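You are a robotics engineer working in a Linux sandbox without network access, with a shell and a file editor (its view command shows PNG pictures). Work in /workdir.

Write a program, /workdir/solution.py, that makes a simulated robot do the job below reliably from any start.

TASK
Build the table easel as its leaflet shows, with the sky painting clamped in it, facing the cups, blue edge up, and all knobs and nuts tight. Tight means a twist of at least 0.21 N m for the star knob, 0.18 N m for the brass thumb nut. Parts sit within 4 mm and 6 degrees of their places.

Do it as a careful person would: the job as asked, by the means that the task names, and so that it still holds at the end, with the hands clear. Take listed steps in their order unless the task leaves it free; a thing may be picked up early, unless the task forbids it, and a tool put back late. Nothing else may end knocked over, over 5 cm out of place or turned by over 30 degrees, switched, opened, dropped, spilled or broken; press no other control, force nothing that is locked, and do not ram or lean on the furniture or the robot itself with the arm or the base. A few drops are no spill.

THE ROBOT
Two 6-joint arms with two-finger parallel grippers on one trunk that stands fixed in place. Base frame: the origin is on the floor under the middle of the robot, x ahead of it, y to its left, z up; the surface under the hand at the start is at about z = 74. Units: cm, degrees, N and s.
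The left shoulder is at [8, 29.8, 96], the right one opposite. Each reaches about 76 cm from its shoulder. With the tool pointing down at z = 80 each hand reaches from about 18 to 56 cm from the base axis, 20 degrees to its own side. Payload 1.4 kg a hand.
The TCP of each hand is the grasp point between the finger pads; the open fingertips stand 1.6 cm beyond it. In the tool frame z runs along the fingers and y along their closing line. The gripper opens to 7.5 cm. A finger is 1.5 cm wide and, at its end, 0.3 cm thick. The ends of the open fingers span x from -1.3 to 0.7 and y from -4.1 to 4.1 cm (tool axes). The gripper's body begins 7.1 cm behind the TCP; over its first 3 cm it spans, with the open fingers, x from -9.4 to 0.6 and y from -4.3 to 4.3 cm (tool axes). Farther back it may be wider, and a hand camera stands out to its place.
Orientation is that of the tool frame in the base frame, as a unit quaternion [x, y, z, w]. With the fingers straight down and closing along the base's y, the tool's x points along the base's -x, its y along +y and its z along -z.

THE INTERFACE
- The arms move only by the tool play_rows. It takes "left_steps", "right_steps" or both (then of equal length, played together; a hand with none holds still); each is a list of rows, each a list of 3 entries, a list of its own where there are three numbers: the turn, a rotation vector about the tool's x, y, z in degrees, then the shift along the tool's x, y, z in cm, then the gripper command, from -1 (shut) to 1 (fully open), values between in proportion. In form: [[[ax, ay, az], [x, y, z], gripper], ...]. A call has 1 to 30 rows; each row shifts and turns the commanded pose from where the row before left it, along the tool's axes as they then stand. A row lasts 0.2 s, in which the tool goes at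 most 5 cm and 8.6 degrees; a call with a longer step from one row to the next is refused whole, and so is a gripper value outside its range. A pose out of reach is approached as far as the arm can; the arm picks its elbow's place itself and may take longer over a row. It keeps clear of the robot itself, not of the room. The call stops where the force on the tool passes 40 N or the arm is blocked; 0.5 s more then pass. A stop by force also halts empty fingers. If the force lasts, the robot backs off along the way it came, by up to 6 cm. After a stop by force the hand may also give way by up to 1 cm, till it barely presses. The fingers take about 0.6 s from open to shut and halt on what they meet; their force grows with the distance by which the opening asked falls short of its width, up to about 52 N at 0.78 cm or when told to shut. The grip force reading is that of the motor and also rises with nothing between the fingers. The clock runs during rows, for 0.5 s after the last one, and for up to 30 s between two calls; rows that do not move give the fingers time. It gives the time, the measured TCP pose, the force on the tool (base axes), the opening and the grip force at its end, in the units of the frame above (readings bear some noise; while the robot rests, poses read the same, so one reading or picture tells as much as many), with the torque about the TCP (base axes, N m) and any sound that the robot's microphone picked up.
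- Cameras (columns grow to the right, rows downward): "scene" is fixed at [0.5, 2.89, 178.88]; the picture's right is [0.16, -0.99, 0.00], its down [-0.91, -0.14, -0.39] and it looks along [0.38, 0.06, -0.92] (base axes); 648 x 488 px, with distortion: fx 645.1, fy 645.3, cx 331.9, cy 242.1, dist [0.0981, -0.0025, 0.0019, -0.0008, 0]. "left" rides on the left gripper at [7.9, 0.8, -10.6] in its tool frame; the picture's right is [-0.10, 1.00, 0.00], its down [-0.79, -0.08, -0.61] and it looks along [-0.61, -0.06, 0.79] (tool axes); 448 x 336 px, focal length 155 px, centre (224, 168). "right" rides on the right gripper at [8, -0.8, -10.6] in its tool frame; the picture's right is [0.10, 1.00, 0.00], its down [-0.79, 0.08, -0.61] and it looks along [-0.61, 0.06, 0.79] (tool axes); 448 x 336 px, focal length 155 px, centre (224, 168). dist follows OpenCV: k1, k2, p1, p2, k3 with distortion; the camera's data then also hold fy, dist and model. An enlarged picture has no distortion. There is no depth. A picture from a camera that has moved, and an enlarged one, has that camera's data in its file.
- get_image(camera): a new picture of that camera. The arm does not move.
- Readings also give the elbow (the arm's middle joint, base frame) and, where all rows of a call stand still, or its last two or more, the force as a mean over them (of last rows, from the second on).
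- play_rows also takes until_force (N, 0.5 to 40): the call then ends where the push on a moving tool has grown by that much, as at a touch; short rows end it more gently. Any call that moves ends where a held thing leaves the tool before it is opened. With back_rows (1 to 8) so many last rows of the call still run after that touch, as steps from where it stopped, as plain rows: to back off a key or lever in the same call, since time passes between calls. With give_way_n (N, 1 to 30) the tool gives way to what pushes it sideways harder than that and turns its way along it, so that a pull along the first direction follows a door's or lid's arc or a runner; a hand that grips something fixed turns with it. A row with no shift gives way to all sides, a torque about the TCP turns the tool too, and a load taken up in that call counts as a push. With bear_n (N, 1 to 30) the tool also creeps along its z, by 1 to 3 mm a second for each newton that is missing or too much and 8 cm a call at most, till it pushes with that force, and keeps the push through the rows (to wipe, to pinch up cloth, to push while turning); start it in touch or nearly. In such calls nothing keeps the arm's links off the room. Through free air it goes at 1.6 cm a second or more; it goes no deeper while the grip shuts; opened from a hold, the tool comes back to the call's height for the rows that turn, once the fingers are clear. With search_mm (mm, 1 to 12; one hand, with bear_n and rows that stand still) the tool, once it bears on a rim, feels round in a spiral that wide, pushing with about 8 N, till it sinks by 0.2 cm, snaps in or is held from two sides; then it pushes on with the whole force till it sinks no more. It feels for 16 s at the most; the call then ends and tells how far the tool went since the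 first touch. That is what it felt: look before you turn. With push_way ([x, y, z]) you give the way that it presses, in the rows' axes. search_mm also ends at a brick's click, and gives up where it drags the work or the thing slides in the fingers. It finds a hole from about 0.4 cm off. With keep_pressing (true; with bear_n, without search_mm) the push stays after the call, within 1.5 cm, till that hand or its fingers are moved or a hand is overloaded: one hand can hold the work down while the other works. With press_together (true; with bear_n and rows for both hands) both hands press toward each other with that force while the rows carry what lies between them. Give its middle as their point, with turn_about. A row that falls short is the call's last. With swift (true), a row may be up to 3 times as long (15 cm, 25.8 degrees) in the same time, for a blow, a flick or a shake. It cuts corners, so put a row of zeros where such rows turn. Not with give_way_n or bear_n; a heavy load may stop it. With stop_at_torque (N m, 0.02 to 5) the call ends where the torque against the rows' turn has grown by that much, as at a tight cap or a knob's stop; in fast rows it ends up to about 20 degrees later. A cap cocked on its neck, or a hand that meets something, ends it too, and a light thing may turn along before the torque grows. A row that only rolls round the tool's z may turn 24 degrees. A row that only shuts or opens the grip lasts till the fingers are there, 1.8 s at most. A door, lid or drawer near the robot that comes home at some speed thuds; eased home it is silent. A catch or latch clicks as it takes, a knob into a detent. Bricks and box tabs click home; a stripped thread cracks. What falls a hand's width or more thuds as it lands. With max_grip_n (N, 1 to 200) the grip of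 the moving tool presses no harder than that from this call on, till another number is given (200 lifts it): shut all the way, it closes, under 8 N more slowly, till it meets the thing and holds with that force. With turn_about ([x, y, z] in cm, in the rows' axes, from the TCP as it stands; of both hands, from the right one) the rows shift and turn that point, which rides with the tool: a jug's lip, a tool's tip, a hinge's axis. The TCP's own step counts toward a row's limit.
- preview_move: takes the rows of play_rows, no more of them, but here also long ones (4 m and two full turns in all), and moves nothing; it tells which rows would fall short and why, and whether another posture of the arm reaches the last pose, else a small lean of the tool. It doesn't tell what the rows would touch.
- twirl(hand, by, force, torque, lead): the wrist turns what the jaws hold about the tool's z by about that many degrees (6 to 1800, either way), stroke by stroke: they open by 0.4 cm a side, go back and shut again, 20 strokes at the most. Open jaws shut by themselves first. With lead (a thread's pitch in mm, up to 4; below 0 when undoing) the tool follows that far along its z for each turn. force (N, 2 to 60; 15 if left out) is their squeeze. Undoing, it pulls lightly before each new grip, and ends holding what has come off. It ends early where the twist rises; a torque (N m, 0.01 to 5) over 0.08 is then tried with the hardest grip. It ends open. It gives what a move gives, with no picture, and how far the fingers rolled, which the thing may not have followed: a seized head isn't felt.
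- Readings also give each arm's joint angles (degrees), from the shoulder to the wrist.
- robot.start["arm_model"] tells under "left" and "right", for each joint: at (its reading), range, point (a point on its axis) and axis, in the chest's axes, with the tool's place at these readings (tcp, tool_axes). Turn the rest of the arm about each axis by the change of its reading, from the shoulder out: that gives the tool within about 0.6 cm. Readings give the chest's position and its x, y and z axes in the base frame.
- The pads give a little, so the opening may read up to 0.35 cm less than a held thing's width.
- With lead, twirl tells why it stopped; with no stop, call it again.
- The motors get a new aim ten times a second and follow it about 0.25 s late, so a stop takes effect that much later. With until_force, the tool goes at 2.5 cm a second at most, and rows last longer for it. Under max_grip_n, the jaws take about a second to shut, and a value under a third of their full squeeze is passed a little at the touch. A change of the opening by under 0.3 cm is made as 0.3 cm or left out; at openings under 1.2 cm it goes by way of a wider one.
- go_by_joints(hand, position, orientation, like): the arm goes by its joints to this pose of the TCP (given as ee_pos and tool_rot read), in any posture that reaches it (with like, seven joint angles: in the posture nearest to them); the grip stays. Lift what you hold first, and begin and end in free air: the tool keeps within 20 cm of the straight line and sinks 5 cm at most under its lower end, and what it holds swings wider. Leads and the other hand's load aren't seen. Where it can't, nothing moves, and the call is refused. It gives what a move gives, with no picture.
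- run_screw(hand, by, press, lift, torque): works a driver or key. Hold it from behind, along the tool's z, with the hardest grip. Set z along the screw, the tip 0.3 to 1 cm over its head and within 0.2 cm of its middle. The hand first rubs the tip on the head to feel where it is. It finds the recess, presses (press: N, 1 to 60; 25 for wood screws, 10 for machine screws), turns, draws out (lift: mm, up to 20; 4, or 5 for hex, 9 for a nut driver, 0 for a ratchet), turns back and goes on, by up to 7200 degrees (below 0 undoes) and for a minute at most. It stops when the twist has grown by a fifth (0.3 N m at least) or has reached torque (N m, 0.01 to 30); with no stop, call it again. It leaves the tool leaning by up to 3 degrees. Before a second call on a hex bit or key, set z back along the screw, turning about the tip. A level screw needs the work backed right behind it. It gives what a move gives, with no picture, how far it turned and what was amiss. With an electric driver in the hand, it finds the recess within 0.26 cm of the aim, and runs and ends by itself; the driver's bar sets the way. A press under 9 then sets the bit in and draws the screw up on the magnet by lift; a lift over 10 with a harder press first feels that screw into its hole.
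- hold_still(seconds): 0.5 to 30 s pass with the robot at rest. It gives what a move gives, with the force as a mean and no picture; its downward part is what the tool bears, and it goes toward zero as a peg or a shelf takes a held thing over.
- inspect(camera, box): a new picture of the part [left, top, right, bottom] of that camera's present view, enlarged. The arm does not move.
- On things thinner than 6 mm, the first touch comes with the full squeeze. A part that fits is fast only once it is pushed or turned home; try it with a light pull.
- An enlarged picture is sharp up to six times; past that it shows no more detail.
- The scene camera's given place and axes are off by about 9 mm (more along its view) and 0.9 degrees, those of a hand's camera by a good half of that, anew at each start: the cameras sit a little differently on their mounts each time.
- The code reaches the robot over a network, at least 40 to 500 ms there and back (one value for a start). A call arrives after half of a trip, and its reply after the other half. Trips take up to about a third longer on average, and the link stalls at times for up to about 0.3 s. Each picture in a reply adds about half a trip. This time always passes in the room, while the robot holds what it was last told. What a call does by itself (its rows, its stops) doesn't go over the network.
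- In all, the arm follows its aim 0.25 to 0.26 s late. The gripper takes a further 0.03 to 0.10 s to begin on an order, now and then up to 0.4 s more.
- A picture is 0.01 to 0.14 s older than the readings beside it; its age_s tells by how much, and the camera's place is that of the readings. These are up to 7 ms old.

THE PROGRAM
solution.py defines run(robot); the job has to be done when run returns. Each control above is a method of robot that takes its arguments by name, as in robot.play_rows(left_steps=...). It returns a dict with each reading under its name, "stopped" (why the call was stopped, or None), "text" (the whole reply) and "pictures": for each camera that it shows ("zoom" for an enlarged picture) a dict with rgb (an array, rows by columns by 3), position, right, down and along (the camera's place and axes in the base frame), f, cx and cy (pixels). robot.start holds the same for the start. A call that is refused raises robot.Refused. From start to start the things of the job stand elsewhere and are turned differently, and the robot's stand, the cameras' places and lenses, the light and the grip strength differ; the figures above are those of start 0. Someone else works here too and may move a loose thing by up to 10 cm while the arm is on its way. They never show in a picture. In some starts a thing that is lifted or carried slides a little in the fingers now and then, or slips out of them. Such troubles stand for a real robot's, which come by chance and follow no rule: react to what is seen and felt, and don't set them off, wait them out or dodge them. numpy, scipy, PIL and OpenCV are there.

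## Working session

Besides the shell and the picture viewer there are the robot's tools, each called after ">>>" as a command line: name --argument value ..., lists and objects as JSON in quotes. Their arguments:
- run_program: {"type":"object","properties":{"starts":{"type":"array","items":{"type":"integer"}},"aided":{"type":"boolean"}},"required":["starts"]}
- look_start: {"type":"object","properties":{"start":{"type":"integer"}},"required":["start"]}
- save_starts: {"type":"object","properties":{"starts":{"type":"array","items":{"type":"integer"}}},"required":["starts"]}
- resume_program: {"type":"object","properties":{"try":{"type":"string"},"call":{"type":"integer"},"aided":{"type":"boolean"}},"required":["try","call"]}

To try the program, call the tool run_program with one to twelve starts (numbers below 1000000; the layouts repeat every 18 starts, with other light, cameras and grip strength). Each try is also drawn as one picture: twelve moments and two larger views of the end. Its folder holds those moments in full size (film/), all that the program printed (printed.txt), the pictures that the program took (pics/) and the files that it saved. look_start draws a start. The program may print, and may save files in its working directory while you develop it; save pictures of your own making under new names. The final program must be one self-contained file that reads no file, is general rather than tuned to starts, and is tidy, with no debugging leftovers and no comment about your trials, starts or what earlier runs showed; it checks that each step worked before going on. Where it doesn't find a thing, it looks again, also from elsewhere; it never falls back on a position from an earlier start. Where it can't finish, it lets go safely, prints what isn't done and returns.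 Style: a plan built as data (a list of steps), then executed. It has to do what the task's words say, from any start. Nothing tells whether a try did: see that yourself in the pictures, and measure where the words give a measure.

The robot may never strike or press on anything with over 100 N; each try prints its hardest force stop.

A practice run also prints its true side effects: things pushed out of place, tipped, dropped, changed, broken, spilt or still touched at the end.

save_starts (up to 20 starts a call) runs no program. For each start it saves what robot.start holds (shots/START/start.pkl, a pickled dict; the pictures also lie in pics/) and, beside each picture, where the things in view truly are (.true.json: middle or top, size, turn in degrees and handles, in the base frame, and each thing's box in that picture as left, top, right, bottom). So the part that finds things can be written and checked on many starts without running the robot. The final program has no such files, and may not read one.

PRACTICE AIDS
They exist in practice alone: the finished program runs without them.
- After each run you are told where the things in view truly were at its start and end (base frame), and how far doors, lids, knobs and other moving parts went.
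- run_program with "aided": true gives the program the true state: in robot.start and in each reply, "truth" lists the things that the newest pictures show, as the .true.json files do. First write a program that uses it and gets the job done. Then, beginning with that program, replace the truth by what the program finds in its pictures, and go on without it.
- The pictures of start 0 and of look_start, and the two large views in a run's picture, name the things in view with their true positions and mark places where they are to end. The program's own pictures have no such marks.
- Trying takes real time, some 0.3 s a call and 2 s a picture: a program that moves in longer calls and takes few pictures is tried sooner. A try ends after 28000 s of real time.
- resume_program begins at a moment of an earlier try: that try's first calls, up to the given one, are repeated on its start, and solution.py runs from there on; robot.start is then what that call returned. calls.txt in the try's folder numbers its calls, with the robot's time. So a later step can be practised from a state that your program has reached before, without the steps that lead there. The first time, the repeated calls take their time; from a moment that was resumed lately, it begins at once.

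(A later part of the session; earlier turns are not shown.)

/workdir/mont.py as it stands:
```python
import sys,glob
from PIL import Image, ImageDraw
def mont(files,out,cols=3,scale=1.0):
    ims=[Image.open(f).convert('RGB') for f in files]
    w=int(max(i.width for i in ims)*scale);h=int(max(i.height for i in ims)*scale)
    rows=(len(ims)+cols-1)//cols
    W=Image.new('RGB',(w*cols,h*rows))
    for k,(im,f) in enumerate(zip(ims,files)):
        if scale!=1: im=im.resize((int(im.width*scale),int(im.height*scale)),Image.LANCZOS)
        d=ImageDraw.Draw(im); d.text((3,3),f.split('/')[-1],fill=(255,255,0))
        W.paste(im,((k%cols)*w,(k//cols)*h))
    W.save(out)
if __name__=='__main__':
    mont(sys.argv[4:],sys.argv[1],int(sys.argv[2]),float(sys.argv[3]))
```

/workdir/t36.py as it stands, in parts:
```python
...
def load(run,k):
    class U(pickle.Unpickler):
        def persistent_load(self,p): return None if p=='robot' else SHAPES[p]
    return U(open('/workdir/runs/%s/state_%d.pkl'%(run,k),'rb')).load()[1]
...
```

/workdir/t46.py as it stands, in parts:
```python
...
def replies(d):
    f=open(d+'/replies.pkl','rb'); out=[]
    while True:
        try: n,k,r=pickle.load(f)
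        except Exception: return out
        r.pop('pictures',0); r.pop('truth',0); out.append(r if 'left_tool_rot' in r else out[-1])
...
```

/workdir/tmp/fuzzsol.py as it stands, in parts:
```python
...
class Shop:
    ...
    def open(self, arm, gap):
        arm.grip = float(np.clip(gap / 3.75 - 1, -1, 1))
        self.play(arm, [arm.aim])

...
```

```bash
cd /workdir && sed -n 475,531p runs/042_start153/log.txt | grep -v "  play\|  study" | cut -c1-180; sed -n 966,1100p runs/042_start153/log.txt | grep -v "  play" | cut -c1-230
```

```text
 691 #335 STEP 7 face_easel  cpu 101 real 965
 691 #335 place [42. 16. 74.] [  0.   0. -70.] 49.5 76.2 []
 691 #335 place [42. 14. 74.] [  0.   0. -80.] 52.9 76.2 []
 691 #335 place [38.  0. 74.] [  0.   0. -80.] 54.3 78.4 ['clamp']
 691 #335 place [34.  0. 74.] [  0.   0. -90.] 55.3 78.3 ['rail']
 691 #335 place [34. -4. 74.] [  -0.   -0. -100.] 55.6 100.3 ['rail']
 691 #335 place [40. -4. 74.] [  0.   0. -90.] 56.0 78.6 ['clamp']
 691 #335 place [40.  0. 74.] [  0.   0. -90.] 56.6 78.1 ['clamp']
 691 #335 place [42.  0. 74.] [  0.   0. -80.] 56.9 85.2 ['clamp']
 691 #335 place [40.  8. 74.] [  -0.   -0. -130.] 58.3 74.0 []
 691 #335 place [34. -2. 74.] [  0.   0. -80.] 58.4 107.9 ['rail']
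 691 #335 place [32.  0. 74.] [  -0.   -0. -100.] 59.2 100.5 ['rail']
 691 #335 place [38. 10. 74.] [  0.   0. -70.] 59.6 74.2 ['peg']
 691 #335 place [44.  4. 74.] [  0.   0. -80.] 60.2 74.2 ['clamp']
 691 #335 place [40. -6. 74.] [  -0.   -0. -100.] 60.3 76.1 ['clamp']
 691 #335 place [40. -2. 74.] [  -0.   -0. -100.] 60.5 78.5 ['clamp']
 691 #335 place [42. -4. 74.] [  0.   0. -80.] 61.0 75.1 ['clamp']
 691 #335 place [44.  8. 74.] [  0.   0. -80.] 61.2 74.5 ['clamp']
 691 #335 place [38. 14. 74.] [  0.   0. -70.] 61.2 75.2 ['peg']
 691 #335 place [42. 12. 74.] [  0.   0. -70.] 62.2 75.3 ['peg']
 691 #335 place [38. 12. 74.] [  0.   0. -80.] 63.4 76.8 ['peg']
 691 #335 place [42.  4. 74.] [  0.   0. -90.] 63.5 85.1 ['clamp']
 691 #335 place [34. 12. 74.] [  0.   0. -70.] 63.9 123.7 ['peg']
 691 #335 place [44. 14. 74.] [  0.   0. -60.] 64.9 80.9 []
 691 #335 place [36. -4. 74.] [  0.   0. -90.] 65.1 74.9 ['clamp', 'rail']
 691 #335 place [44. 16. 74.] [  0.   0. -50.] 65.1 74.4 []
 691 #335 shift base left 0 [40.  8. 74.] [  -0.   -0. -130.]
 737 #342 align [ 0.2  -0.19  0.26] [ 0.2 -0.  -0.1]
 758 #351 lifted [ 0.02 -0.05  0.17] [ 0.1 -0.4 -0.1]
 768 #355 align [ 0.06 -0.07  0.1 ] [ 0.  -0.  -0.2]
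 774 #359 STEP 8 gather  cpu 149 real 1114
 774 #359 STEP 9 lay_ready  cpu 150 real 1115
 774 #359 relay ledge inf inf
1466 #768 STEP 14 mount ledge cpu 257 real 1986
1466 #768 shift ledge left 6 [30. 27. 74.] [  -0.   -0. -105.]
1471 #771   study 254 base 0.86/37 ledge 0.90/343 robot 1.00/52 robot 1.00/51
1477 #774   study 255 base 0.95/20 ledge 0.87/342 robot 1.00/52 robot 1.00/51
1477 #774 align [ 0.1  -0.06  0.01] [0.2 0.1 0.1]
1488 #779   study 256 base 0.87/30 ledge 0.89/293
1488 #779 lifted [-0.07  0.04  0.08] [0.3 0.5 0.3]
1499 #783   study 257 base 0.85/121 beam 0.67/99 ledge 0.99/293 clamp 0.78/23 upright 0.52/50 upright 1.00/10 peg 0.43/7 peg 0.67/15
1499 #783 align [0.08 0.06 0.09] [ 0.4 -0.1 -0.3]
1505 #787   study 258 base 0.73/120 beam 0.86/99 ledge 0.96/343 clamp 0.70/27 upright 0.25/64 upright 0.86/42 peg 0.50/32 robot 0.92/52 robot 1.00/51
1505 #787 choose ledge 0.3 right 3
1526 #792   study 259 base 0.73/131 ledge 0.97/155 nut 0.28/18 robot 1.00/59 robot 1.00/58
1535 #796   study 260 base 0.72/117 ledge 0.94/139 nut 0.44/18 robot 1.00/59 robot 1.00/55
1535 #796 align [ 0.23 -0.08  0.04] [0.  0.2 0.3]
1545 #801   study 261 base 0.95/143 ledge 0.94/108 nut 0.56/18
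1545 #801 lifted [-0.03 -0.03 -0.32] [-0.1 -1.6  0.2]
1551 #804   study 262 base 0.87/61 beam 0.65/46 ledge 0.95/675 clamp 0.88/8 upright 0.30/395 upright 0.91/306 painting 0.90/338 knob 0.91/11 nut 0.46/26 nut 0.57/14 peg 0.58/19 cup 0.81/16
1551 #804 seen 21.78 [ 0.76 -0.8  21.78] [ 0.   1.5 -5.7] [43.37  6.89 74.  ] [  -0.    -0.  -145.1]
1558 #808   study 263 base 0.88/64 beam 0.69/45 ledge 0.97/655 clamp 1.00/27 upright 0.60/395 upright 0.93/301 painting 0.92/355 knob 0.73/11 nut 0.38/26 nut 0.62/16 peg 0.50/18 cup 0.82/22
1558 #808 seen 21.3 [-0.29 -0.46 21.3 ] [-0.1 -0.1 -6.3] [43.34  6.95 74.  ] [  -0.    -0.  -145.3]
1558 #808 align [ 0.1  -0.42  0.11] [-1.2  0.1 -1.1]
1569 #814   study 264 base 0.90/61 beam 0.77/48 ledge 0.81/656 clamp 1.00/34 upright 0.57/394 upright 0.92/322 painting 0.91/358 knob 0.92/12 nut 0.32/25 nut 0.71/17 peg 0.56/18 cup 0.64/28
1569 #814 seen 20.86 [-0.29 -0.57 20.86] [ 0.1  0.2 -8. ] [43.35  6.95 74.  ] [  -0.    -0.  -145.3]
1569 #814 align [-0.13 -0.04 -0.16] [ 0.  -0.2 -0.1]
1572 #817   study 265 base 0.92/61 beam 0.66/47 ledge 0.86/653 clamp 1.00/45 upright 0.55/399 upright 0.94/321 painting 0.89/366 knob 0.85/13 nut 0.40/25 nut 0.69/16 peg 0.56/18 cup 0.75/40
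1572 #817 seen 20.63 [-0.3  -0.66 20.63] [-0.1  0.1 -7.8] [43.35  6.94 74.  ] [  -0.    -0.  -145.3]
1572 #817 align [ 0.03 -0.   -0.01] [-0.3 -0.1 -0.1]
1577 #818 entry [0. 0.] 16.7 20.641989800456077 [-2.44 -0.07 20.64] [ 0.4  7.  -7.9]
1577 #820   study 266 base 0.35/37 beam 0.32/31 ledge 0.60/657 clamp 1.00/45 upright 0.26/390 upright 0.92/329 painting 0.83/475 knob 0.57/14 nut 0.07/28 nut 0.21/19 peg 0.52/25 cup 0.79/42
1577 #820   study 267 base 0.19/37 beam 0.50/32 ledge 0.60/658 clamp 1.00/45 upright 0.49/369 upright 0.87/401 painting 0.81/476 knob 0.21/14 nut 0.56/9 nut 0.42/19 peg 0.19/21 cup 0.83/42
1577 #820 seek base 0.5011933174224343 0.5428571428571428
1577 #820 seen 20.96 [-2.48  0.08 20.96] [ 0.2  9.1 -7.4] [43.31  7.07 74.  ] [  -0.    -0.  -145.6]
1582 #821 watch 0.72 [ 43.33  14.09 108.58] [128.8 -98.8  28.6] [-1.58  5.27 19.23]
1587 #823   study 268 base 0.88/82 beam 0.58/60 ledge 0.76/392 clamp 0.94/34 rail 0.86/36 painting 0.90/52 cup 0.70/27 knob 0.56/25 peg 0.12/8 peg 0.62/13 robot 1.00/52 robot 1.00/51
1596 #828   study 269 base 0.90/157 beam 0.77/95 ledge 0.76/533 clamp 0.98/61 upright 0.27/158 upright 0.75/59 painting 0.79/228 knob 0.83/29 nut 0.24/21 nut 0.62/16 peg 0.52/29 cup 1.00/9
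1596 #828 seen 20.51 [-0.4  -0.92 20.51] [-0.2 -0.2 -9.6] [43.36  6.96 74.  ] [  -0.    -0.  -145.2]
1596 #828 align [ 0.13  0.14 -0.03] [-0.1  0.2  0.1]
1602 #832   study 270 base 0.91/158 beam 0.75/97 ledge 0.79/531 clamp 0.98/56 upright 0.31/158 upright 0.75/59 painting 0.82/229 knob 0.79/29 nut 0.24/21 nut 0.62/16 peg 0.57/30 cup 0.67/9
1602 #832 seen 20.48 [-0.5  -0.88 20.48] [-0.  -0.2 -9.5] [43.38  6.93 74.  ] [  -0.    -0.  -145.2]
1602 #832 align [0.08 0.1  0.07] [-0.1  0.2 -0. ]
1610 #834 entry [0.1  0.02] 16.7 18.088865609562024 [-1.27 -0.5  18.09] [ 0.2  2.4 -8.2]
1610 #836   study 271 base 0.91/175 beam 0.79/100 ledge 0.79/543 clamp 0.97/69 upright 0.32/151 upright 0.69/36 rail 0.67/21 painting 0.81/268 cup 0.71/17 knob 0.73/30 nut 0.25/24 nut 0.75/16 peg 0.71/31 cup 0.55/11
1610 #836 seen 18.23 [-1.34 -0.52 18.23] [ 0.2  2.2 -8.4] [43.37  6.9  74.  ] [  -0.    -0.  -145.1]
1621 #842   study 272 base 0.90/156 beam 0.77/104 ledge 0.82/529 clamp 0.96/49 upright 0.38/157 upright 0.65/43 rail 0.70/10 painting 0.85/223 knob 0.74/34 nut 0.33/24 nut 0.75/16 peg 0.58/33 cup 0.78/9
1621 #842 seen 20.48 [-0.46 -0.59 20.48] [ -0.   -0.2 -10. ] [43.38  6.91 74.  ] [  -0.    -0.  -145.1]
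1621 #842 align [ 0.06 -0.03  0.09] [0.2 0.2 0.2]
1624 #845   study 273 base 0.90/157 beam 0.80/99 ledge 0.80/533 clamp 0.98/51 upright 0.36/157 upright 0.65/48 rail 0.43/7 painting 0.85/227 knob 0.75/32 nut 0.38/24 nut 0.75/16 peg 0.50/32 cup 0.56/9
1624 #845 seen 20.59 [-0.49 -0.74 20.59] [-0.1 -0.1 -9.6] [43.39  6.92 74.  ] [  -0.    -0.  -145.1]
1624 #845 align [0.01 0.04 0.01] [-0.1  0.1  0.1]
1630 #846 entry [0. 0.] 16.7 18.2220960781623 [-1.18 -0.4  18.22] [-0.1  3.  -8.4]
1630 #848   study 274 base 0.89/171 beam 0.81/99 ledge 0.81/538 clamp 0.93/67 upright 0.41/153 upright 0.68/34 rail 0.71/21 painting 0.83/267 cup 0.68/19 knob 0.66/32 nut 0.40/25 nut 0.59/17 peg 0.68/31 cup 0.82/11
1630 #848 seen 18.36 [-1.14 -0.4  18.36] [-0.1  3.1 -8.3] [43.41  6.93 74.  ] [  -0.   -0. -145.]
1638 #853   study 275 base 0.93/154 beam 0.80/92 ledge 0.81/528 clamp 1.00/49 upright 0.29/159 upright 0.78/63 painting 0.83/225 knob 0.76/34 nut 0.00/18 nut 0.75/16 peg 0.52/31 cup 0.89/9
1638 #853 seen 20.46 [-0.54 -0.87 20.46] [  0.1  -0.2 -10.7] [43.42  6.92 74.  ] [  -0.    -0.  -145.1]
1638 #853 align [0.12 0.1  0.04] [ 0.2  0.2 -0. ]
1644 #857   study 276 base 0.94/153 beam 0.84/94 ledge 0.82/533 clamp 0.96/49 upright 0.28/156 upright 0.73/63 painting 0.86/223 knob 0.70/33 nut 0.00/20 nut 0.75/16 peg 0.62/32 cup 1.00/9
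1644 #857 seen 20.62 [-0.59 -0.79 20.62] [  0.1   0.  -10.5] [43.41  6.93 74.  ] [  -0.    -0.  -145.1]
1644 #857 align [ 0.   -0.01 -0.02] [-0.  -0.  -0.2]
1650 #858 entry [0.01 0.1 ] 16.7 18.109430304944016 [-1.36 -0.57 18.11] [ 0.   2.5 -9. ]
1650 #860   study 277 base 0.93/174 beam 0.81/90 ledge 0.83/542 clamp 0.99/72 upright 0.34/153 upright 0.69/35 rail 0.63/27 painting 0.83/269 knob 0.75/28 nut 0.23/26 nut 0.81/16 peg 0.70/30 cup 0.67/12
1650 #860 seen 18.3 [-1.39 -0.69 18.3 ] [-0.   2.8 -9. ] [43.41  6.91 74.  ] [  -0.   -0. -145.]
1661 #866   study 278 base 0.92/154 beam 0.80/92 ledge 0.82/530 clamp 0.96/51 upright 0.28/159 upright 0.58/60 painting 0.85/223 knob 0.79/33 nut 0.06/18 nut 0.71/17 peg 0.77/30 cup 1.00/9
1661 #866 seen 20.66 [-0.67 -0.67 20.66] [ -0.1  -0.1 -11. ] [43.41  6.92 74.  ] [  -0.   -0. -145.]
1661 #866 align [-0.1  -0.04 -0.  ] [0.2 0.1 0.3]
1669 #871   study 279 base 0.94/157 beam 0.77/87 ledge 0.81/535 clamp 0.98/56 upright 0.32/157 upright 0.70/54 painting 0.85/230 knob 0.77/31 nut 0.00/18 nut 0.69/16 peg 0.57/30 cup 0.90/10
1669 #871 seen 20.41 [-0.54 -0.88 20.41] [  0.2  -0.2 -10.9] [43.42  6.92 74.  ] [  -0.   -0. -145.]
1669 #871 align [0.2  0.13 0.03] [ 0.3  0.2 -0. ]
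1677 #873 entry [ 0.05 -0.09] 16.7 18.105656077484145 [-1.29 -0.44 18.11] [ 0.2  2.4 -9.2]
1677 #875   study 280 base 0.93/175 beam 0.83/94 ledge 0.83/543 clamp 0.97/73 upright 0.34/152 upright 0.72/39 rail 0.71/24 painting 0.83/266 knob 0.60/30 nut 0.27/26 nut 0.81/16 peg 0.58/31 cup 0.83/12
1677 #875 seen 18.27 [-1.3  -0.45 18.27] [ 0.1  2.6 -9.3] [43.44  6.93 74.  ] [  -0.   -0. -145.]
```

```bash
cd /workdir && ls runs/042_start153 | head -20; ls runs/042_start153/v26[2-9]*; grep -n "upright" runs/042_start153/log.txt | sed -n '1,200p' | grep study | awk '{s=$1" "$2" "$3" "$4" "$5; for(i=1;i<=NF;i++) if($i=="upright") s=s" "$(i+1); print s}' | sed -n '20,140p' | paste - - - | cut -c1-200
```

```text
calls.txt
film
film.png
log.txt
pics
printed.txt
replies.pkl
solution.py
state_0.pkl
state_1.pkl
state_10.pkl
state_11.pkl
state_12.pkl
state_13.pkl
state_14.pkl
state_2.pkl
state_3.pkl
state_4.pkl
state_5.pkl
state_6.pkl
runs/042_start153/v262.jpg
runs/042_start153/v263.jpg
runs/042_start153/v264.jpg
runs/042_start153/v265.jpg
runs/042_start153/v266.jpg
runs/042_start153/v267.jpg
runs/042_start153/v268.jpg
runs/042_start153/v269.jpg
79: 72 #30 study 40 0.63/127 0.88/74	80: 72 #30 study 41 0.97/181 0.68/171	81: 72 #30 study 42 0.93/108 0.94/114
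86: 72 #30 study 47 0.97/32 0.87/46	88: 72 #30 study 49 0.84/55 0.91/76	89: 72 #30 study 50 0.96/772 0.95/934
90: 72 #30 study 51 0.62/126 0.88/76	91: 72 #30 study 52 0.97/180 0.69/169	92: 72 #30 study 53 0.93/108 0.94/114
97: 72 #30 study 58 0.94/32 0.83/46	99: 72 #30 study 60 0.85/54 0.92/75	104: 72 #30 study 63 0.96/773 0.96/934
105: 72 #30 study 64 0.63/126 0.88/74	106: 72 #30 study 65 0.97/182 0.68/171	107: 72 #30 study 66 0.93/108 0.94/114
112: 72 #30 study 71 0.91/32 0.85/46	114: 72 #30 study 73 0.85/55 0.91/76	115: 72 #30 study 74 0.96/772 0.95/934
116: 72 #30 study 75 0.64/126 0.88/74	117: 72 #30 study 76 0.97/181 0.68/168	118: 72 #30 study 77 0.94/108 0.94/115
123: 72 #30 study 82 0.91/32 0.83/47	125: 72 #30 study 84 0.85/55 0.91/75	160: 156 #59 study 91 0.92/25
170: 166 #65 study 92 0.96/70 0.96/196	174: 170 #69 study 93 0.88/159 0.98/268	190: 192 #85 study 97 0.84/234 0.96/472
195: 201 #91 study 98 0.86/251 0.96/489	200: 205 #95 study 99 0.83/255 0.97/493	204: 209 #100 study 100 0.83/254 0.97/443
210: 217 #104 study 101 0.88/374 0.95/412	213: 224 #107 study 102 0.89/178 0.95/167	219: 233 #112 study 103 0.91/179 0.96/169
226: 246 #118 study 104 0.85/179 0.95/165	234: 261 #125 study 105 0.87/175 0.96/171	241: 273 #131 study 106 0.89/177 0.96/165
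250: 291 #139 study 107 0.82/173 0.96/164	257: 303 #145 study 108 0.90/172 0.96/163	265: 318 #152 study 109 0.87/171 0.96/163
271: 327 #157 study 110 0.86/173 0.96/164	278: 340 #163 study 111 0.85/169 0.95/161	285: 352 #169 study 112 0.87/172 0.95/162
293: 370 #176 study 113 0.88/172 0.96/161	302: 389 #184 study 114 0.83/176 0.98/162	311: 410 #192 study 115 0.86/175 0.97/165
317: 415 #197 study 116 0.81/178 0.97/154	326: 430 #203 study 117 0.54/26 0.75/40	329: 437 #207 study 118 0.85/20 0.95/22
336: 450 #214 study 119 0.72/36 0.73/56	340: 458 #219 study 120 0.80/98 0.95/121	345: 467 #225 study 121 0.85/95 0.94/116
351: 476 #231 study 122 0.87/95 0.96/117	359: 488 #238 study 123 0.95/94 0.96/116	363: 493 #243 study 124 0.68/96 0.93/117
372: 511 #250 study 125 0.78/87 0.70/134	375: 518 #253 study 126 0.48/27 0.44/36	381: 527 #258 study 127 0.86/28 0.42/38
388: 540 #264 study 128 0.83/24 0.45/31	394: 549 #269 study 129 0.84/25 0.45/31	400: 558 #274 study 130 1.00/24 0.50/28
406: 568 #279 study 131 1.00/23 0.50/26	414: 583 #286 study 132 1.00/25 0.50/30	420: 592 #291 study 133 1.00/22 0.48/27
426: 601 #296 study 134 1.00/24 0.48/29	433: 614 #302 study 135 1.00/25 0.48/29	440: 625 #308 study 136 1.00/21 0.50/26
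450: 647 #317 study 137 0.88/25 0.50/30	457: 662 #323 study 138 0.95/22 0.48/27	463: 678 #328 study 139 0.90/20 0.48/25
470: 689 #334 study 140 0.71/21 0.46/26	536: 787 #362 study 146 0.93/178 0.84/113	539: 794 #365 study 147 0.98/193 0.92/140
544: 800 #369 study 148 0.99/154 0.97/127	550: 815 #373 study 149 0.95/198 0.86/106	551: 815 #376 study 150 0.95/445
554: 819 #380 study 151 0.94/468	561: 830 #387 study 152 0.94/489	567: 839 #393 study 153 0.94/485
573: 848 #398 study 154 0.94/386	577: 855 #402 study 155 0.96/359	581: 859 #406 study 156 0.97/379 0.88/66
589: 873 #411 study 157 0.92/186	593: 882 #415 study 158 0.97/193	598: 889 #419 study 159 0.97/152
603: 902 #422 study 160 0.96/156 0.93/273	604: 902 #425 study 161 0.86/275 0.85/486	605: 902 #425 study 162 0.85/275 0.85/487
609: 907 #429 study 163 0.90/267 0.86/505	615: 915 #435 study 164 0.88/252 0.81/506	620: 922 #439 study 165 0.87/250 0.95/487
626: 933 #446 study 166 0.86/257 0.88/526	631: 940 #450 study 167 0.86/256 0.93/547	637: 950 #457 study 168 0.83/255 0.89/534
642: 957 #461 study 169 0.86/244 0.97/407	646: 964 #465 study 170 0.84/221 0.97/377	650: 969 #469 study 171 0.88/304 0.88/401
658: 984 #475 study 172 0.91/132 0.89/111	661: 991 #479 study 173 0.90/112 0.88/92	666: 998 #484 study 174 0.92/132 0.88/108
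672:1015 #488 study 175 base 1.00/133 0.00/0	673:1015 #491 study 176 base 0.95/263 0.92/202	676:1019 #495 study 177 base 0.95/256 0.89/204
681:1026 #499 study 178 base 0.93/261 0.84/218	685:1034 #503 study 179 base 0.93/291 0.92/233	689:1041 #507 study 180 base 0.95/319 0.90/241
693:1046 #512 study 181 base 0.95/389 0.91/260	717:1098 #533 study 185 base 0.77/216 0.23/273	718:1098 #536 study 186 base 0.88/122 0.94/508
719:1098 #536 study 187 base 0.89/122 0.94/508	725:1108 #542 study 188 base 0.93/122 0.90/507	726:1108 #542 study 189 base 0.93/122 0.90/509
732:1116 #547 study 190 base 0.86/125 0.36/505	733:1116 #547 study 191 base 0.90/127 0.90/505	735:1116 #547 study 192 base 0.91/128 0.89/509
743:1130 #553 study 193 base 0.96/132 0.94/488	744:1130 #553 study 194 base 0.96/133 0.94/487	749:1139 #557 study 195 base 0.97/139 0.92/497
753:1146 #561 study 196 base 0.97/141 0.89/494	754:1146 #561 study 197 base 0.97/141 0.89/499	759:1155 #565 study 198 base 0.96/142 0.87/498
763:1162 #569 study 199 base 0.96/139 0.87/493		
```

```bash
cd /workdir && python mont.py tmp/m.jpg 2 1.0 runs/042_start153/v263.jpg runs/042_start153/v269.jpg; python -c "
import cv2; print(cv2.imread('/workdir/tmp/m.jpg').shape)"; sed -n 695,790p runs/042_start153/log.txt | grep -v "  play" | cut -c1-200
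```

```text
(488, 2192, 3)
1046 #512 STEP 13 mount left peg cpu 185 real 1469
1046 #512 choose peg 6.9 right 7
1061 #518   study 182 base 0.59/81 beam 0.73/64 painting 0.68/266 knob 0.51/47 nut 0.94/124 nut 0.54/26 peg 0.92/176 robot 1.00/55 robot 1.00/56
1068 #522   study 183 base 0.62/77 beam 0.66/71 clamp 0.96/26 painting 0.71/212 knob 0.74/54 nut 0.94/118 nut 0.76/17 peg 0.92/171 robot 1.00/82 robot 1.00/78
1068 #522 align [0.22 0.07 0.06] [0.2 0.2 0.1]
1080 #529   study 184 base 0.66/83 beam 0.71/68 painting 0.77/295 knob 0.54/56 nut 0.95/103 nut 0.45/22 peg 0.57/124
1080 #529 lifted [-0.09 -0.02  0.1 ] [-0.3  0.1  0. ]
1091 #531 watch 0.85 [55.23 16.57 92.26] [ 81.  140.4 -14.3] [ 4.96 16.49 18.13]
1098 #533   study 185 base 0.96/161 beam 0.85/154 clamp 0.85/79 upright 0.77/216 upright 0.23/273 rail 0.88/84 painting 0.50/40 cup 0.74/31 knob 0.79/47 nut 0.78/23 peg 0.57/30 peg 0.48/33 knob 0.57/2
1098 #536   study 186 base 0.98/118 beam 0.96/836 clamp 0.94/109 upright 0.88/122 upright 0.94/508 knob 0.73/289 nut 0.92/85 nut 0.84/19 peg 0.77/130 peg 0.48/172 knob 0.75/20
1098 #536   study 187 base 0.98/118 beam 0.96/840 clamp 0.94/109 upright 0.89/122 upright 0.94/508 knob 0.72/289 nut 0.92/85 nut 0.80/20 peg 0.79/130 peg 0.51/172 knob 0.70/20
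1098 #536 seek peg 0.4943181818181818 0.4943181818181818
1098 #536 seen 3.91 [-0.04 -0.1   3.91] [-1.1 -0.4 -0.6] [39.96  8.   74.  ] [  -0.    -0.  -130.1]
1108 #542   study 188 base 0.96/114 beam 0.95/825 clamp 0.87/108 upright 0.93/122 upright 0.90/507 knob 0.79/292 nut 0.90/67 nut 0.60/20 peg 0.79/126 peg 0.54/173 knob 0.65/17
1108 #542   study 189 base 0.98/114 beam 0.95/827 clamp 0.87/108 upright 0.93/122 upright 0.90/509 knob 0.80/292 nut 0.91/67 nut 0.60/20 peg 0.81/126 peg 0.55/172 knob 0.71/17
1108 #542 seek peg 0.5480225988700564 0.5480225988700564
1108 #542 seen 3.28 [0.12 0.14 3.28] [-0.4 -0.6  0.4] [40.01  8.   74.  ] [  -0.    -0.  -130.2]
1108 #542 align [-0.28  0.16 -0.18] [-0.  -0.6 -0.5]
1116 #547   study 190 base 0.33/89 beam 0.56/816 clamp 0.88/113 upright 0.86/125 upright 0.36/505 knob 0.66/280 nut 0.95/77 nut 0.58/19 peg 0.67/124 peg 0.51/172 knob 0.50/14
1116 #547   study 191 base 1.00/86 beam 0.73/811 clamp 0.92/112 upright 0.90/127 upright 0.90/505 knob 0.67/269 nut 0.83/78 nut 0.47/19 peg 0.80/123 peg 0.47/173 knob 0.69/13
1116 #547 seek base 0.5173469387755102 0.7951496388028896
1116 #547   study 192 base 1.00/86 beam 0.74/812 clamp 0.92/113 upright 0.91/128 upright 0.89/509 painting 0.43/7 knob 0.67/269 nut 0.88/78 nut 0.47/19 peg 0.83/123 peg 0.56/164 knob 0.69/13
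1116 #547 seek peg 0.4858757062146893 0.4858757062146893
1116 #547 seen 2.68 [-0.07 -0.01  2.68] [ 0.3  0.3 -0.7] [39.95  8.03 74.  ] [  -0.    -0.  -129.9]
1116 #547 align [ 0.22 -0.03  0.15] [0.3 0.3 0.7]
1130 #550 entry [0. 0.] 1.8 1.8853901107557096 [-0.04 -0.05  1.89] [-0.1 -0.1  0.4]
1130 #553   study 193 base 0.90/87 beam 0.94/790 clamp 0.96/130 upright 0.96/132 upright 0.94/488 painting 0.33/9 knob 0.78/258 nut 0.78/46 nut 0.67/21 peg 0.81/124 peg 0.51/142 knob 0.67/15
1130 #553   study 194 base 0.90/87 beam 0.94/790 clamp 0.97/129 upright 0.96/133 upright 0.94/487 painting 0.30/10 knob 0.79/258 nut 0.83/46 nut 0.67/21 peg 0.81/124 peg 0.63/118 knob 0.67/15
1130 #553 seek peg 0.5170068027210885 0.5170068027210885
1130 #553 seen 2.03 [-0.09 -0.05  2.03] [-0.4 -0.   0.2] [40.01  8.01 74.  ] [  -0.    -0.  -130.3]
1139 #554 down 0.73 [-0.08 -0.02  0.83] [-0.3  0.1  0.3]
1139 #557   study 195 base 0.88/80 beam 0.95/715 clamp 0.93/136 upright 0.97/139 upright 0.92/497 painting 0.38/16 knob 0.78/249 nut 0.82/38 nut 0.76/21 peg 0.75/120 peg 0.54/101 knob 0.83/12
1139 #557 seen 0.91 [-0.07 -0.04  0.91] [-0.5  0.2  0.3] [40.01  8.   74.  ] [  -0.    -0.  -130.3]
1146 #558 down -0.2 [ 0.05 -0.06  0.17] [-0.1 -0.5  0.1]
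1146 #561   study 196 base 0.78/79 beam 0.95/695 clamp 0.94/137 upright 0.97/141 upright 0.89/494 painting 0.36/14 knob 0.77/239 nut 0.82/39 nut 0.62/21 peg 0.84/124 peg 0.53/95 knob 0.72/18
1146 #561   study 197 base 0.78/79 beam 0.95/693 clamp 0.95/135 upright 0.97/141 upright 0.89/499 painting 0.36/14 knob 0.77/239 nut 0.85/39 nut 0.62/21 peg 0.84/124 peg 0.55/92 knob 0.67/18
1146 #561 seek peg 0.5454545454545454 0.5454545454545454
1146 #561 seen 0.69 [ 0.01 -0.03  0.69] [-0.9 -1.6  0.1] [40.25  7.94 74.  ] [  -0.    -0.  -131.4]
1155 #562 down -0.2 [ 0.06 -0.07  0.27] [-0.1 -0.6  0.2]
1155 #565   study 198 base 0.82/80 beam 0.96/690 clamp 0.94/141 upright 0.96/142 upright 0.87/498 painting 0.50/20 knob 0.79/239 nut 0.90/39 nut 0.79/19 peg 0.85/117 peg 0.58/95
1155 #565 seen 0.7 [ 0.01 -0.03  0.7 ] [-1.  -1.7  0.2] [40.62  7.87 74.  ] [  -0.    -0.  -132.8]
1162 #566 down -0.2 [ 0.04 -0.05  0.27] [-0.2 -0.8  0.2]
1162 #569   study 199 base 0.86/80 beam 0.96/680 clamp 0.95/152 upright 0.96/139 upright 0.87/493 painting 0.44/25 knob 0.78/239 nut 0.79/38 nut 0.70/20 peg 0.88/114 peg 0.57/92
1162 #569 seen 0.69 [ 0.01 -0.03  0.69] [-1.2 -1.6  0.2] [40.96  7.78 74.  ] [  -0.    -0.  -134.2]
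1168 #570 down -0.2 [ 0.01 -0.    0.32] [-0.1 -0.5  0.1]
1168 #573   study 200 base 0.82/80 beam 0.96/666 clamp 0.95/153 upright 0.95/131 upright 0.86/494 painting 0.43/30 knob 0.77/239 nut 0.96/48 nut 0.68/22 peg 0.88/108 peg 0.59/91
1168 #573 seen 0.69 [ 0.02 -0.02  0.69] [-1.  -1.5  0. ] [41.22  7.72 74.  ] [  -0.    -0.  -135.4]
1175 #574 down -0.2 [ 0.05 -0.14  0.25] [ 0.  -0.5 -0.6]
1175 #577   study 201 base 0.83/78 beam 0.96/664 clamp 0.96/172 upright 0.94/127 upright 0.87/488 painting 0.47/34 knob 0.78/241 nut 0.97/58 nut 0.71/14 peg 0.77/107 peg 0.51/91
1175 #577   study 202 base 0.83/78 beam 0.96/665 clamp 0.94/174 upright 0.94/127 upright 0.87/488 painting 0.49/35 knob 0.78/241 nut 0.97/59 nut 0.71/14 peg 0.77/107 peg 0.58/92
1175 #577 seek peg 0.5263157894736842 0.5263157894736842
1175 #577 seen 0.69 [ 0.01 -0.04  0.69] [-1.  -1.5 -0.5] [41.58  7.63 74.  ] [  -0.    -0.  -136.9]
1182 #578 down -0.2 [ 0.03 -0.04  0.28] [ 0.1 -0.6  0. ]
1182 #581   study 203 base 0.86/79 beam 0.97/657 clamp 0.95/197 upright 0.95/124 upright 0.87/488 painting 0.59/39 knob 0.82/239 nut 0.96/93 peg 0.82/99 peg 0.63/91
1182 #581 seen 0.68 [ 0.03 -0.02  0.68] [-0.9 -1.5  0. ] [41.87  7.54 74.  ] [  -0.    -0.  -138.2]
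1189 #582 down -0.2 [ 0.06 -0.    0.28] [ 0.5 -0.9 -0.2]
1189 #585   study 204 base 0.86/79 beam 0.96/639 clamp 0.94/188 upright 0.98/120 upright 0.88/485 painting 0.65/40 knob 0.80/241 nut 0.97/112 peg 0.82/93 peg 0.44/86
1189 #585   study 205 base 0.86/79 beam 0.95/638 clamp 0.94/188 upright 0.97/120 upright 0.89/478 painting 0.65/40 knob 0.80/241 nut 0.97/112 peg 0.83/92 peg 0.56/87
1189 #585 seek peg 0.4666666666666667 0.4666666666666667
1189 #585 seen 0.68 [ 0.05 -0.02  0.68] [-0.6 -2.1 -0.2] [42.19  7.44 74.  ] [  -0.    -0.  -139.7]
1197 #586 down -0.2 [ 0.08 -0.05  0.27] [ 0.1 -0.8  0.1]
1197 #589   study 206 base 0.86/80 beam 0.97/629 clamp 0.90/195 upright 0.98/117 upright 0.86/487 painting 0.68/47 knob 0.83/239 nut 0.97/149 peg 0.79/86 peg 0.51/86
1197 #589   study 207 base 0.85/80 beam 0.97/629 clamp 0.91/195 upright 0.98/117 upright 0.86/481 painting 0.79/47 knob 0.83/239 nut 0.97/149 peg 0.78/87 peg 0.61/84
1197 #589 seek peg 0.5333333333333334 0.5333333333333334
1197 #589 seen 0.68 [ 0.03 -0.03  0.68] [-0.9 -1.6  0.2] [42.47  7.31 74.  ] [  -0.   -0. -141.]
```

View /workdir/runs/042_start153/v263.jpg

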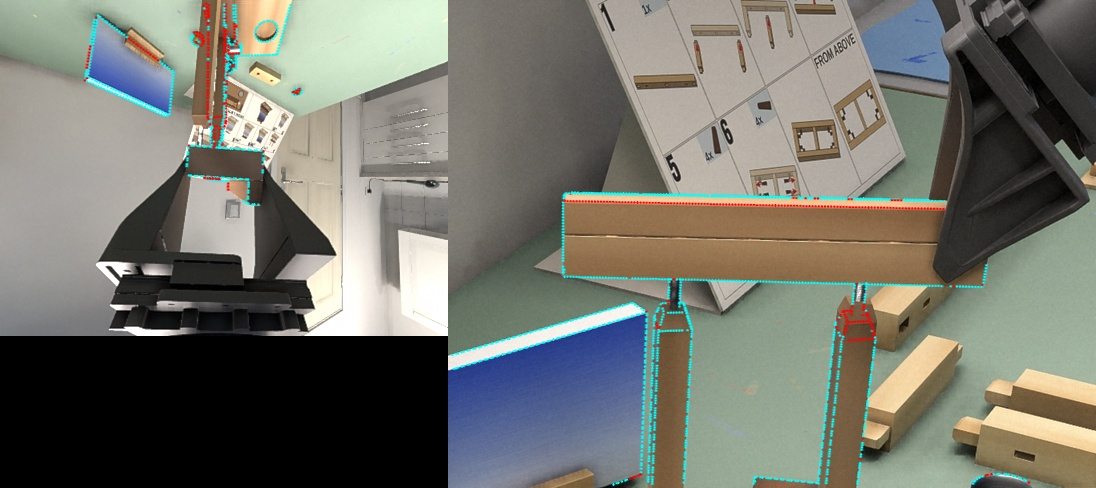

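```bash
cd /workdir && cat > t54.py <<'E'
import sys,pickle,numpy as np
f=open('runs/%s/replies.pkl'%sys.argv[1],'rb'); pat=sys.argv[2].split(','); lo,hi=int(sys.argv[3]),int(sys.argv[4]); n=0; last={}
while True:
    try: r=pickle.load(f)
    except EOFError: break
    n+=1
    if not lo<=n<=hi: continue
    rep=r if isinstance(r,dict) else [x for x in r if isinstance(x,dict) and 'truth' in x]
    if isinstance(rep,list):
        if not rep: continue
        rep=rep[0]
    for t in rep.get('truth') or []:
        nm=t.get('name')
        if any(p in nm for p in pat):
            v={k:t[k] for k in t if k not in('name','box','size','handles')}
            key=str(v)
            if last.get(nm)!=key: print(n,nm,v)
            last[nm]=key
E
python t54.py 042_start153 upright 500 830 | cut -c1-200 | head -50
```

```text
500 easel upright {'centre': [46.2, 9.7, 89.1], 'yaw': -130.0, 'tilt': 0, 'foot_top_z': [76.0, 102.2]}
500 easel upright {'centre': [39.8, 2.0, 89.1], 'yaw': -130.0, 'tilt': 0, 'foot_top_z': [76.0, 102.2]}
501 easel upright {'centre': [46.2, 9.7, 89.1], 'yaw': -130.0, 'tilt': 0, 'foot_top_z': [76.0, 102.2]}
501 easel upright {'centre': [39.8, 2.0, 89.1], 'yaw': -130.0, 'tilt': 0, 'foot_top_z': [76.0, 102.2]}
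502 easel upright {'centre': [46.2, 9.7, 89.1], 'yaw': -130.0, 'tilt': 0, 'foot_top_z': [76.0, 102.2]}
502 easel upright {'centre': [39.8, 2.0, 89.1], 'yaw': -130.0, 'tilt': 0, 'foot_top_z': [76.0, 102.2]}
503 easel upright {'centre': [46.2, 9.7, 89.1], 'yaw': -130.0, 'tilt': 0, 'foot_top_z': [76.0, 102.2]}
503 easel upright {'centre': [39.8, 2.0, 89.1], 'yaw': -130.0, 'tilt': 0, 'foot_top_z': [76.0, 102.2]}
504 easel upright {'centre': [46.2, 9.7, 89.1], 'yaw': -130.0, 'tilt': 0, 'foot_top_z': [76.0, 102.2]}
504 easel upright {'centre': [39.8, 2.0, 89.1], 'yaw': -130.0, 'tilt': 0, 'foot_top_z': [76.0, 102.2]}
505 easel upright {'centre': [46.2, 9.7, 89.1], 'yaw': -130.0, 'tilt': 0, 'foot_top_z': [76.0, 102.2]}
505 easel upright {'centre': [39.9, 2.0, 89.1], 'yaw': -130.0, 'tilt': 1, 'foot_top_z': [76.0, 102.2]}
506 easel upright {'centre': [46.2, 9.7, 89.1], 'yaw': -130.0, 'tilt': 0, 'foot_top_z': [76.0, 102.2]}
506 easel upright {'centre': [39.9, 2.0, 89.1], 'yaw': -130.0, 'tilt': 1, 'foot_top_z': [76.0, 102.2]}
507 easel upright {'centre': [46.2, 9.7, 89.1], 'yaw': -130.0, 'tilt': 0, 'foot_top_z': [76.0, 102.2]}
507 easel upright {'centre': [39.9, 2.0, 89.1], 'yaw': -130.0, 'tilt': 1, 'foot_top_z': [76.0, 102.2]}
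508 easel upright {'centre': [46.2, 9.7, 89.1], 'yaw': -130.0, 'tilt': 0, 'foot_top_z': [76.0, 102.2]}
508 easel upright {'centre': [39.9, 2.0, 89.1], 'yaw': -130.0, 'tilt': 1, 'foot_top_z': [76.0, 102.2]}
509 easel upright {'centre': [46.2, 9.7, 89.1], 'yaw': -130.0, 'tilt': 0, 'foot_top_z': [76.0, 102.2]}
509 easel upright {'centre': [39.8, 2.0, 89.1], 'yaw': -130.0, 'tilt': 0, 'foot_top_z': [76.0, 102.2]}
510 easel upright {'centre': [46.2, 9.7, 89.1], 'yaw': -130.0, 'tilt': 0, 'foot_top_z': [76.0, 102.2]}
510 easel upright {'centre': [39.8, 2.0, 89.1], 'yaw': -130.0, 'tilt': 0, 'foot_top_z': [76.0, 102.2]}
511 easel upright {'centre': [46.2, 9.7, 89.1], 'yaw': -130.0, 'tilt': 0, 'foot_top_z': [76.0, 102.2]}
511 easel upright {'centre': [39.8, 2.0, 89.1], 'yaw': -130.0, 'tilt': 0, 'foot_top_z': [76.0, 102.2]}
512 easel upright {'centre': [46.2, 9.7, 89.1], 'yaw': -130.0, 'tilt': 0, 'foot_top_z': [76.0, 102.2]}
512 easel upright {'centre': [39.8, 2.0, 89.1], 'yaw': -130.0, 'tilt': 0, 'foot_top_z': [76.0, 102.2]}
513 easel upright {'centre': [46.2, 9.7, 89.1], 'yaw': -130.0, 'tilt': 0, 'foot_top_z': [76.0, 102.2]}
513 easel upright {'centre': [39.8, 2.0, 89.1], 'yaw': -130.0, 'tilt': 0, 'foot_top_z': [76.0, 102.2]}
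514 easel upright {'centre': [46.2, 9.7, 89.1], 'yaw': -130.0, 'tilt': 0, 'foot_top_z': [76.0, 102.2]}
514 easel upright {'centre': [39.8, 2.0, 89.1], 'yaw': -130.0, 'tilt': 0, 'foot_top_z': [76.0, 102.2]}
515 easel upright {'centre': [46.2, 9.7, 89.1], 'yaw': -130.0, 'tilt': 0, 'foot_top_z': [76.0, 102.2]}
515 easel upright {'centre': [39.8, 2.0, 89.1], 'yaw': -130.0, 'tilt': 0, 'foot_top_z': [76.0, 102.2]}
516 easel upright {'centre': [46.2, 9.7, 89.1], 'yaw': -130.0, 'tilt': 0, 'foot_top_z': [76.0, 102.2]}
516 easel upright {'centre': [39.8, 2.0, 89.1], 'yaw': -130.0, 'tilt': 0, 'foot_top_z': [76.0, 102.2]}
517 easel upright {'centre': [46.2, 9.7, 89.1], 'yaw': -130.0, 'tilt': 0, 'foot_top_z': [76.0, 102.2]}
517 easel upright {'centre': [39.8, 2.0, 89.1], 'yaw': -130.0, 'tilt': 0, 'foot_top_z': [76.0, 102.2]}
518 easel upright {'centre': [46.2, 9.7, 89.1], 'yaw': -130.0, 'tilt': 0, 'foot_top_z': [76.0, 102.2]}
518 easel upright {'centre': [39.8, 2.0, 89.1], 'yaw': -130.0, 'tilt': 0, 'foot_top_z': [76.0, 102.2]}
519 easel upright {'centre': [46.2, 9.7, 89.1], 'yaw': -130.0, 'tilt': 0, 'foot_top_z': [76.0, 102.2]}
519 easel upright {'centre': [39.8, 2.0, 89.1], 'yaw': -130.0, 'tilt': 0, 'foot_top_z': [76.0, 102.2]}
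520 easel upright {'centre': [46.2, 9.7, 89.1], 'yaw': -130.0, 'tilt': 0, 'foot_top_z': [76.0, 102.2]}
520 easel upright {'centre': [39.8, 2.0, 89.1], 'yaw': -130.0, 'tilt': 0, 'foot_top_z': [76.0, 102.2]}
521 easel upright {'centre': [46.2, 9.7, 89.1], 'yaw': -130.0, 'tilt': 0, 'foot_top_z': [76.0, 102.2]}
521 easel upright {'centre': [39.8, 2.0, 89.1], 'yaw': -130.0, 'tilt': 0, 'foot_top_z': [76.0, 102.2]}
522 easel upright {'centre': [46.2, 9.7, 89.1], 'yaw': -130.0, 'tilt': 0, 'foot_top_z': [76.0, 102.2]}
522 easel upright {'centre': [39.8, 2.0, 89.1], 'yaw': -130.0, 'tilt': 0, 'foot_top_z': [76.0, 102.2]}
523 easel upright {'centre': [46.2, 9.7, 89.1], 'yaw': -130.0, 'tilt': 0, 'foot_top_z': [76.0, 102.2]}
523 easel upright {'centre': [39.8, 2.0, 89.1], 'yaw': -130.0, 'tilt': 0, 'foot_top_z': [76.0, 102.2]}
524 easel upright {'centre': [46.2, 9.7, 89.1], 'yaw': -130.0, 'tilt': 0, 'foot_top_z': [76.0, 102.2]}
524 easel upright {'centre': [39.8, 2.0, 89.1], 'yaw': -130.0, 'tilt': 0, 'foot_top_z': [76.0, 102.2]}Traceback (most recent call last):
  File "/workdir/t54.py", line 17, in <module>
    if last.get(nm)!=key: print(n,nm,v)
                          ~~~~~^^^^^^^^
BrokenPipeError: [Errno 32] Broken pipe
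```

```bash
cd /workdir && cat > t54.py <<'E'
import sys,pickle,numpy as np
f=open('runs/%s/replies.pkl'%sys.argv[1],'rb'); pat=sys.argv[2].split(','); lo,hi=int(sys.argv[3]),int(sys.argv[4]); n=0; last=None
tol=float(sys.argv[5]) if len(sys.argv)>5 else 0.25
while True:
    try: r=pickle.load(f)
    except EOFError: break
    n+=1
    if not lo<=n<=hi: continue
    rep=r if isinstance(r,dict) else [x for x in r if isinstance(x,dict) and 'truth' in x]
    if isinstance(rep,list):
        if not rep: continue
        rep=rep[0]
    ts=[t for t in rep.get('truth') or [] if any(p in t.get('name') for p in pat)]
    v=np.array([list(t['centre'])+[t.get('yaw',0)/10,t.get('tilt',0)/10] for t in ts])
    if len(ts) and (last is None or last.shape!=v.shape or np.abs(last-v).max()>tol):
        print(n,' | '.join('%s %s %s %s'%(t['name'].split()[-1],t['centre'],t.get('yaw'),t.get('tilt')) for t in ts)); last=v
E
python t54.py 042_start153 "easel upright" 500 830 | cut -c1-200 | head -40; sed -n 790,966p runs/042_start153/log.txt | grep -v "  play\|  study" | cut -c1-150 | head -70
```

```text
500 upright [46.2, 9.7, 89.1] -130.0 0 | upright [39.8, 2.0, 89.1] -130.0 0
559 upright [46.6, 9.5, 89.1] -131.0 1 | upright [39.9, 1.9, 89.1] -131.0 0
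563 upright [47.0, 9.2, 89.1] -132.0 1 | upright [40.1, 1.9, 89.1] -132.0 0
567 upright [47.3, 9.0, 89.1] -133.0 0 | upright [40.3, 1.8, 89.1] -134.0 0
571 upright [47.6, 8.8, 89.1] -135.0 0 | upright [40.5, 1.8, 89.1] -135.0 0
575 upright [48.0, 8.5, 89.1] -136.0 1 | upright [40.7, 1.7, 89.1] -136.0 0
579 upright [48.3, 8.3, 89.1] -137.0 1 | upright [40.8, 1.6, 89.1] -138.0 0
583 upright [48.6, 8.0, 89.1] -139.0 0 | upright [41.0, 1.5, 89.1] -139.0 0
587 upright [48.9, 7.8, 89.1] -140.0 1 | upright [41.1, 1.5, 89.1] -140.0 0
655 upright [49.1, 7.5, 89.1] -141.0 1 | upright [41.2, 1.4, 89.1] -141.0 0
717 upright [49.4, 7.2, 89.1] -143.0 1 | upright [41.4, 1.3, 89.1] -143.0 0
729 upright [49.6, 6.9, 89.1] -144.0 1 | upright [41.5, 1.2, 89.1] -144.0 0
819 upright [49.6, 7.0, 89.1] -144.0 0 | upright [41.9, 1.3, 89.1] -144.0 2
825 upright [49.6, 7.0, 89.1] -144.0 0 | upright [41.5, 1.2, 89.1] -144.0 0
1197 #589 seen 0.68 [ 0.03 -0.03  0.68] [-0.9 -1.6  0.2] [42.47  7.31 74.  ] [  -0.   -0. -141.]
1202 #594 seated left peg [ 0.   -0.02  0.66] [  -0.2    0.1 -135. ] 0.5351351351351351 [([42.5, 7.5, 77.5], -141.0, 0), ([40.6, 2.1, 81.2], -141.0, 9
1202 #594 touch peg left [45.67 11.73 81.38] [ 56.8  98.4 -39.8] [[0.5, -0.6, -0.0]]
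1246 #605 align [-0.    0.01 -0.11] [0.1 0.1 0.1]
1251 #609 snug 0.55 [([42.5, 7.5, 77.5], -141.0, 0), ([40.6, 2.1, 81.2], -141.0, 91), ([48.3, 8.4, 81.2], 39.0, 91)]
1251 #609 touch peg left [45.82 11.72 81.36] [ 56.8  98.4 -39.8] [[0.4, -0.5, -0.0]]
1261 #617 align [0.02 0.13 0.02] [-0.3 -0.  -0.1]
1266 #621 snug 0.5 [([42.5, 7.5, 77.5], -141.0, 0), ([40.6, 2.0, 81.2], -141.0, 91), ([48.4, 8.4, 81.2], 39.0, 91)]
1266 #621 touch peg left [46.04 11.59 81.36] [ 56.8  98.4 -39.8] [[0.4, -0.5, -0.0]]
1275 #629 align [-0.    0.11 -0.14] [-0.3  0.  -0.2]
1283 #634 snug 0.44 [([42.6, 7.5, 77.5], -141.0, 0), ([40.6, 2.0, 81.2], -141.0, 91), ([48.4, 8.4, 81.2], 39.0, 91)]
1283 #634 touch peg left [46.08 11.55 81.38] [ 56.8  98.4 -39.8] [[0.4, -0.5, -0.0]]
1292 #642 align [ 0.06 -0.09  0.06] [-0.2 -0.1 -0.1]
1297 #646 snug 0.46 [([42.6, 7.5, 77.5], -141.0, 0), ([40.7, 2.0, 81.2], -141.0, 91), ([48.5, 8.3, 81.2], 39.0, 91)]
1297 #646 touch peg left [46.15 11.5  81.36] [ 56.8  98.4 -39.8] [[0.4, -0.5, -0.0]]
1304 #653 align [-0.07 -0.11 -0.04] [-0.1 -0.1  0.2]
1309 #657 snug 0.47 [([42.7, 7.4, 77.5], -142.0, 0), ([40.7, 2.0, 81.2], -142.0, 91), ([48.5, 8.2, 81.2], 39.0, 91)]
1309 #657 touch peg left [46.15 11.48 81.37] [ 56.8  98.4 -39.8] [[0.4, -0.5, -0.0]]
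1316 #664 align [-0.12  0.06 -0.13] [-0.2  0.   0.3]
1323 #669 snug 0.37 [([42.7, 7.4, 77.5], -142.0, 0), ([40.7, 2.0, 81.2], -142.0, 91), ([48.6, 8.2, 81.2], 38.0, 91)]
1323 #669 TROUBLE mount the peg does not sit in its place
1323 #669 touch peg left [46.34 11.34 81.35] [ 56.8  98.4 -39.8] [[0.3, -0.4, -0.0]]
1333 #677 align [-0.1   0.18 -0.15] [-0.3 -0.1 -0.1]
1340 #682 snug 0.43 [([42.7, 7.4, 77.5], -142.0, 0), ([40.7, 2.0, 81.2], -142.0, 91), ([48.6, 8.2, 81.2], 39.0, 91)]
1340 #682 touch peg left [46.35 11.41 81.29] [ 56.8  98.4 -39.8] [[0.4, -0.5, -0.0]]
1350 #690 align [-0.13  0.16 -0.12] [-0.2  0.2  0.1]
1357 #695 snug 0.46 [([42.8, 7.4, 77.5], -142.0, 0), ([40.8, 1.9, 81.2], -142.0, 91), ([48.7, 8.1, 81.2], 38.0, 91)]
1357 #695 touch peg left [46.44 11.34 81.28] [ 56.8  98.4 -39.8] [[0.4, -0.5, -0.0]]
1366 #703 align [ 0.03  0.11 -0.02] [-0.1 -0.1  0.2]
1371 #707 snug 0.46 [([42.9, 7.3, 77.5], -143.0, 0), ([40.8, 1.9, 81.2], -143.0, 91), ([48.8, 8.0, 81.2], 37.0, 91)]
1371 #707 touch peg left [46.58 11.25 81.28] [ 56.8  98.4 -39.8] [[0.4, -0.5, -0.0]]
1378 #714 align [-0.07 -0.14 -0.13] [ 0.3  0.1 -0.1]
1385 #719 snug 0.53 [([43.0, 7.3, 77.5], -143.0, 0), ([40.9, 1.9, 81.2], -143.0, 91), ([48.9, 7.9, 81.2], 37.0, 91)]
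1385 #719 touch peg left [46.62 11.21 81.27] [ 56.8  98.4 -39.8] [[0.4, -0.5, -0.0]]
1395 #727 align [ 0.03  0.03 -0.14] [-0.3  0.1 -0.2]
1400 #731 snug 0.55 [([43.2, 7.2, 77.5], -144.0, 0), ([41.0, 1.8, 81.2], -144.0, 91), ([49.1, 7.7, 81.2], 36.0, 91)]
1400 #731 touch peg left [46.88 11.01 81.27] [ 56.8  98.4 -39.8] [[0.4, -0.6, -0.0]]
1409 #739 align [ 0.04  0.02 -0.04] [-0.4  0.1 -0.1]
1414 #743 snug 0.62 [([43.3, 7.1, 77.5], -145.0, 0), ([41.0, 1.8, 81.2], -145.0, 91), ([49.2, 7.6, 81.2], 35.0, 91)]
1414 #743 TROUBLE mount the peg does not sit in its place
1466 #768 STEP 14 mount ledge cpu 257 real 1986
```

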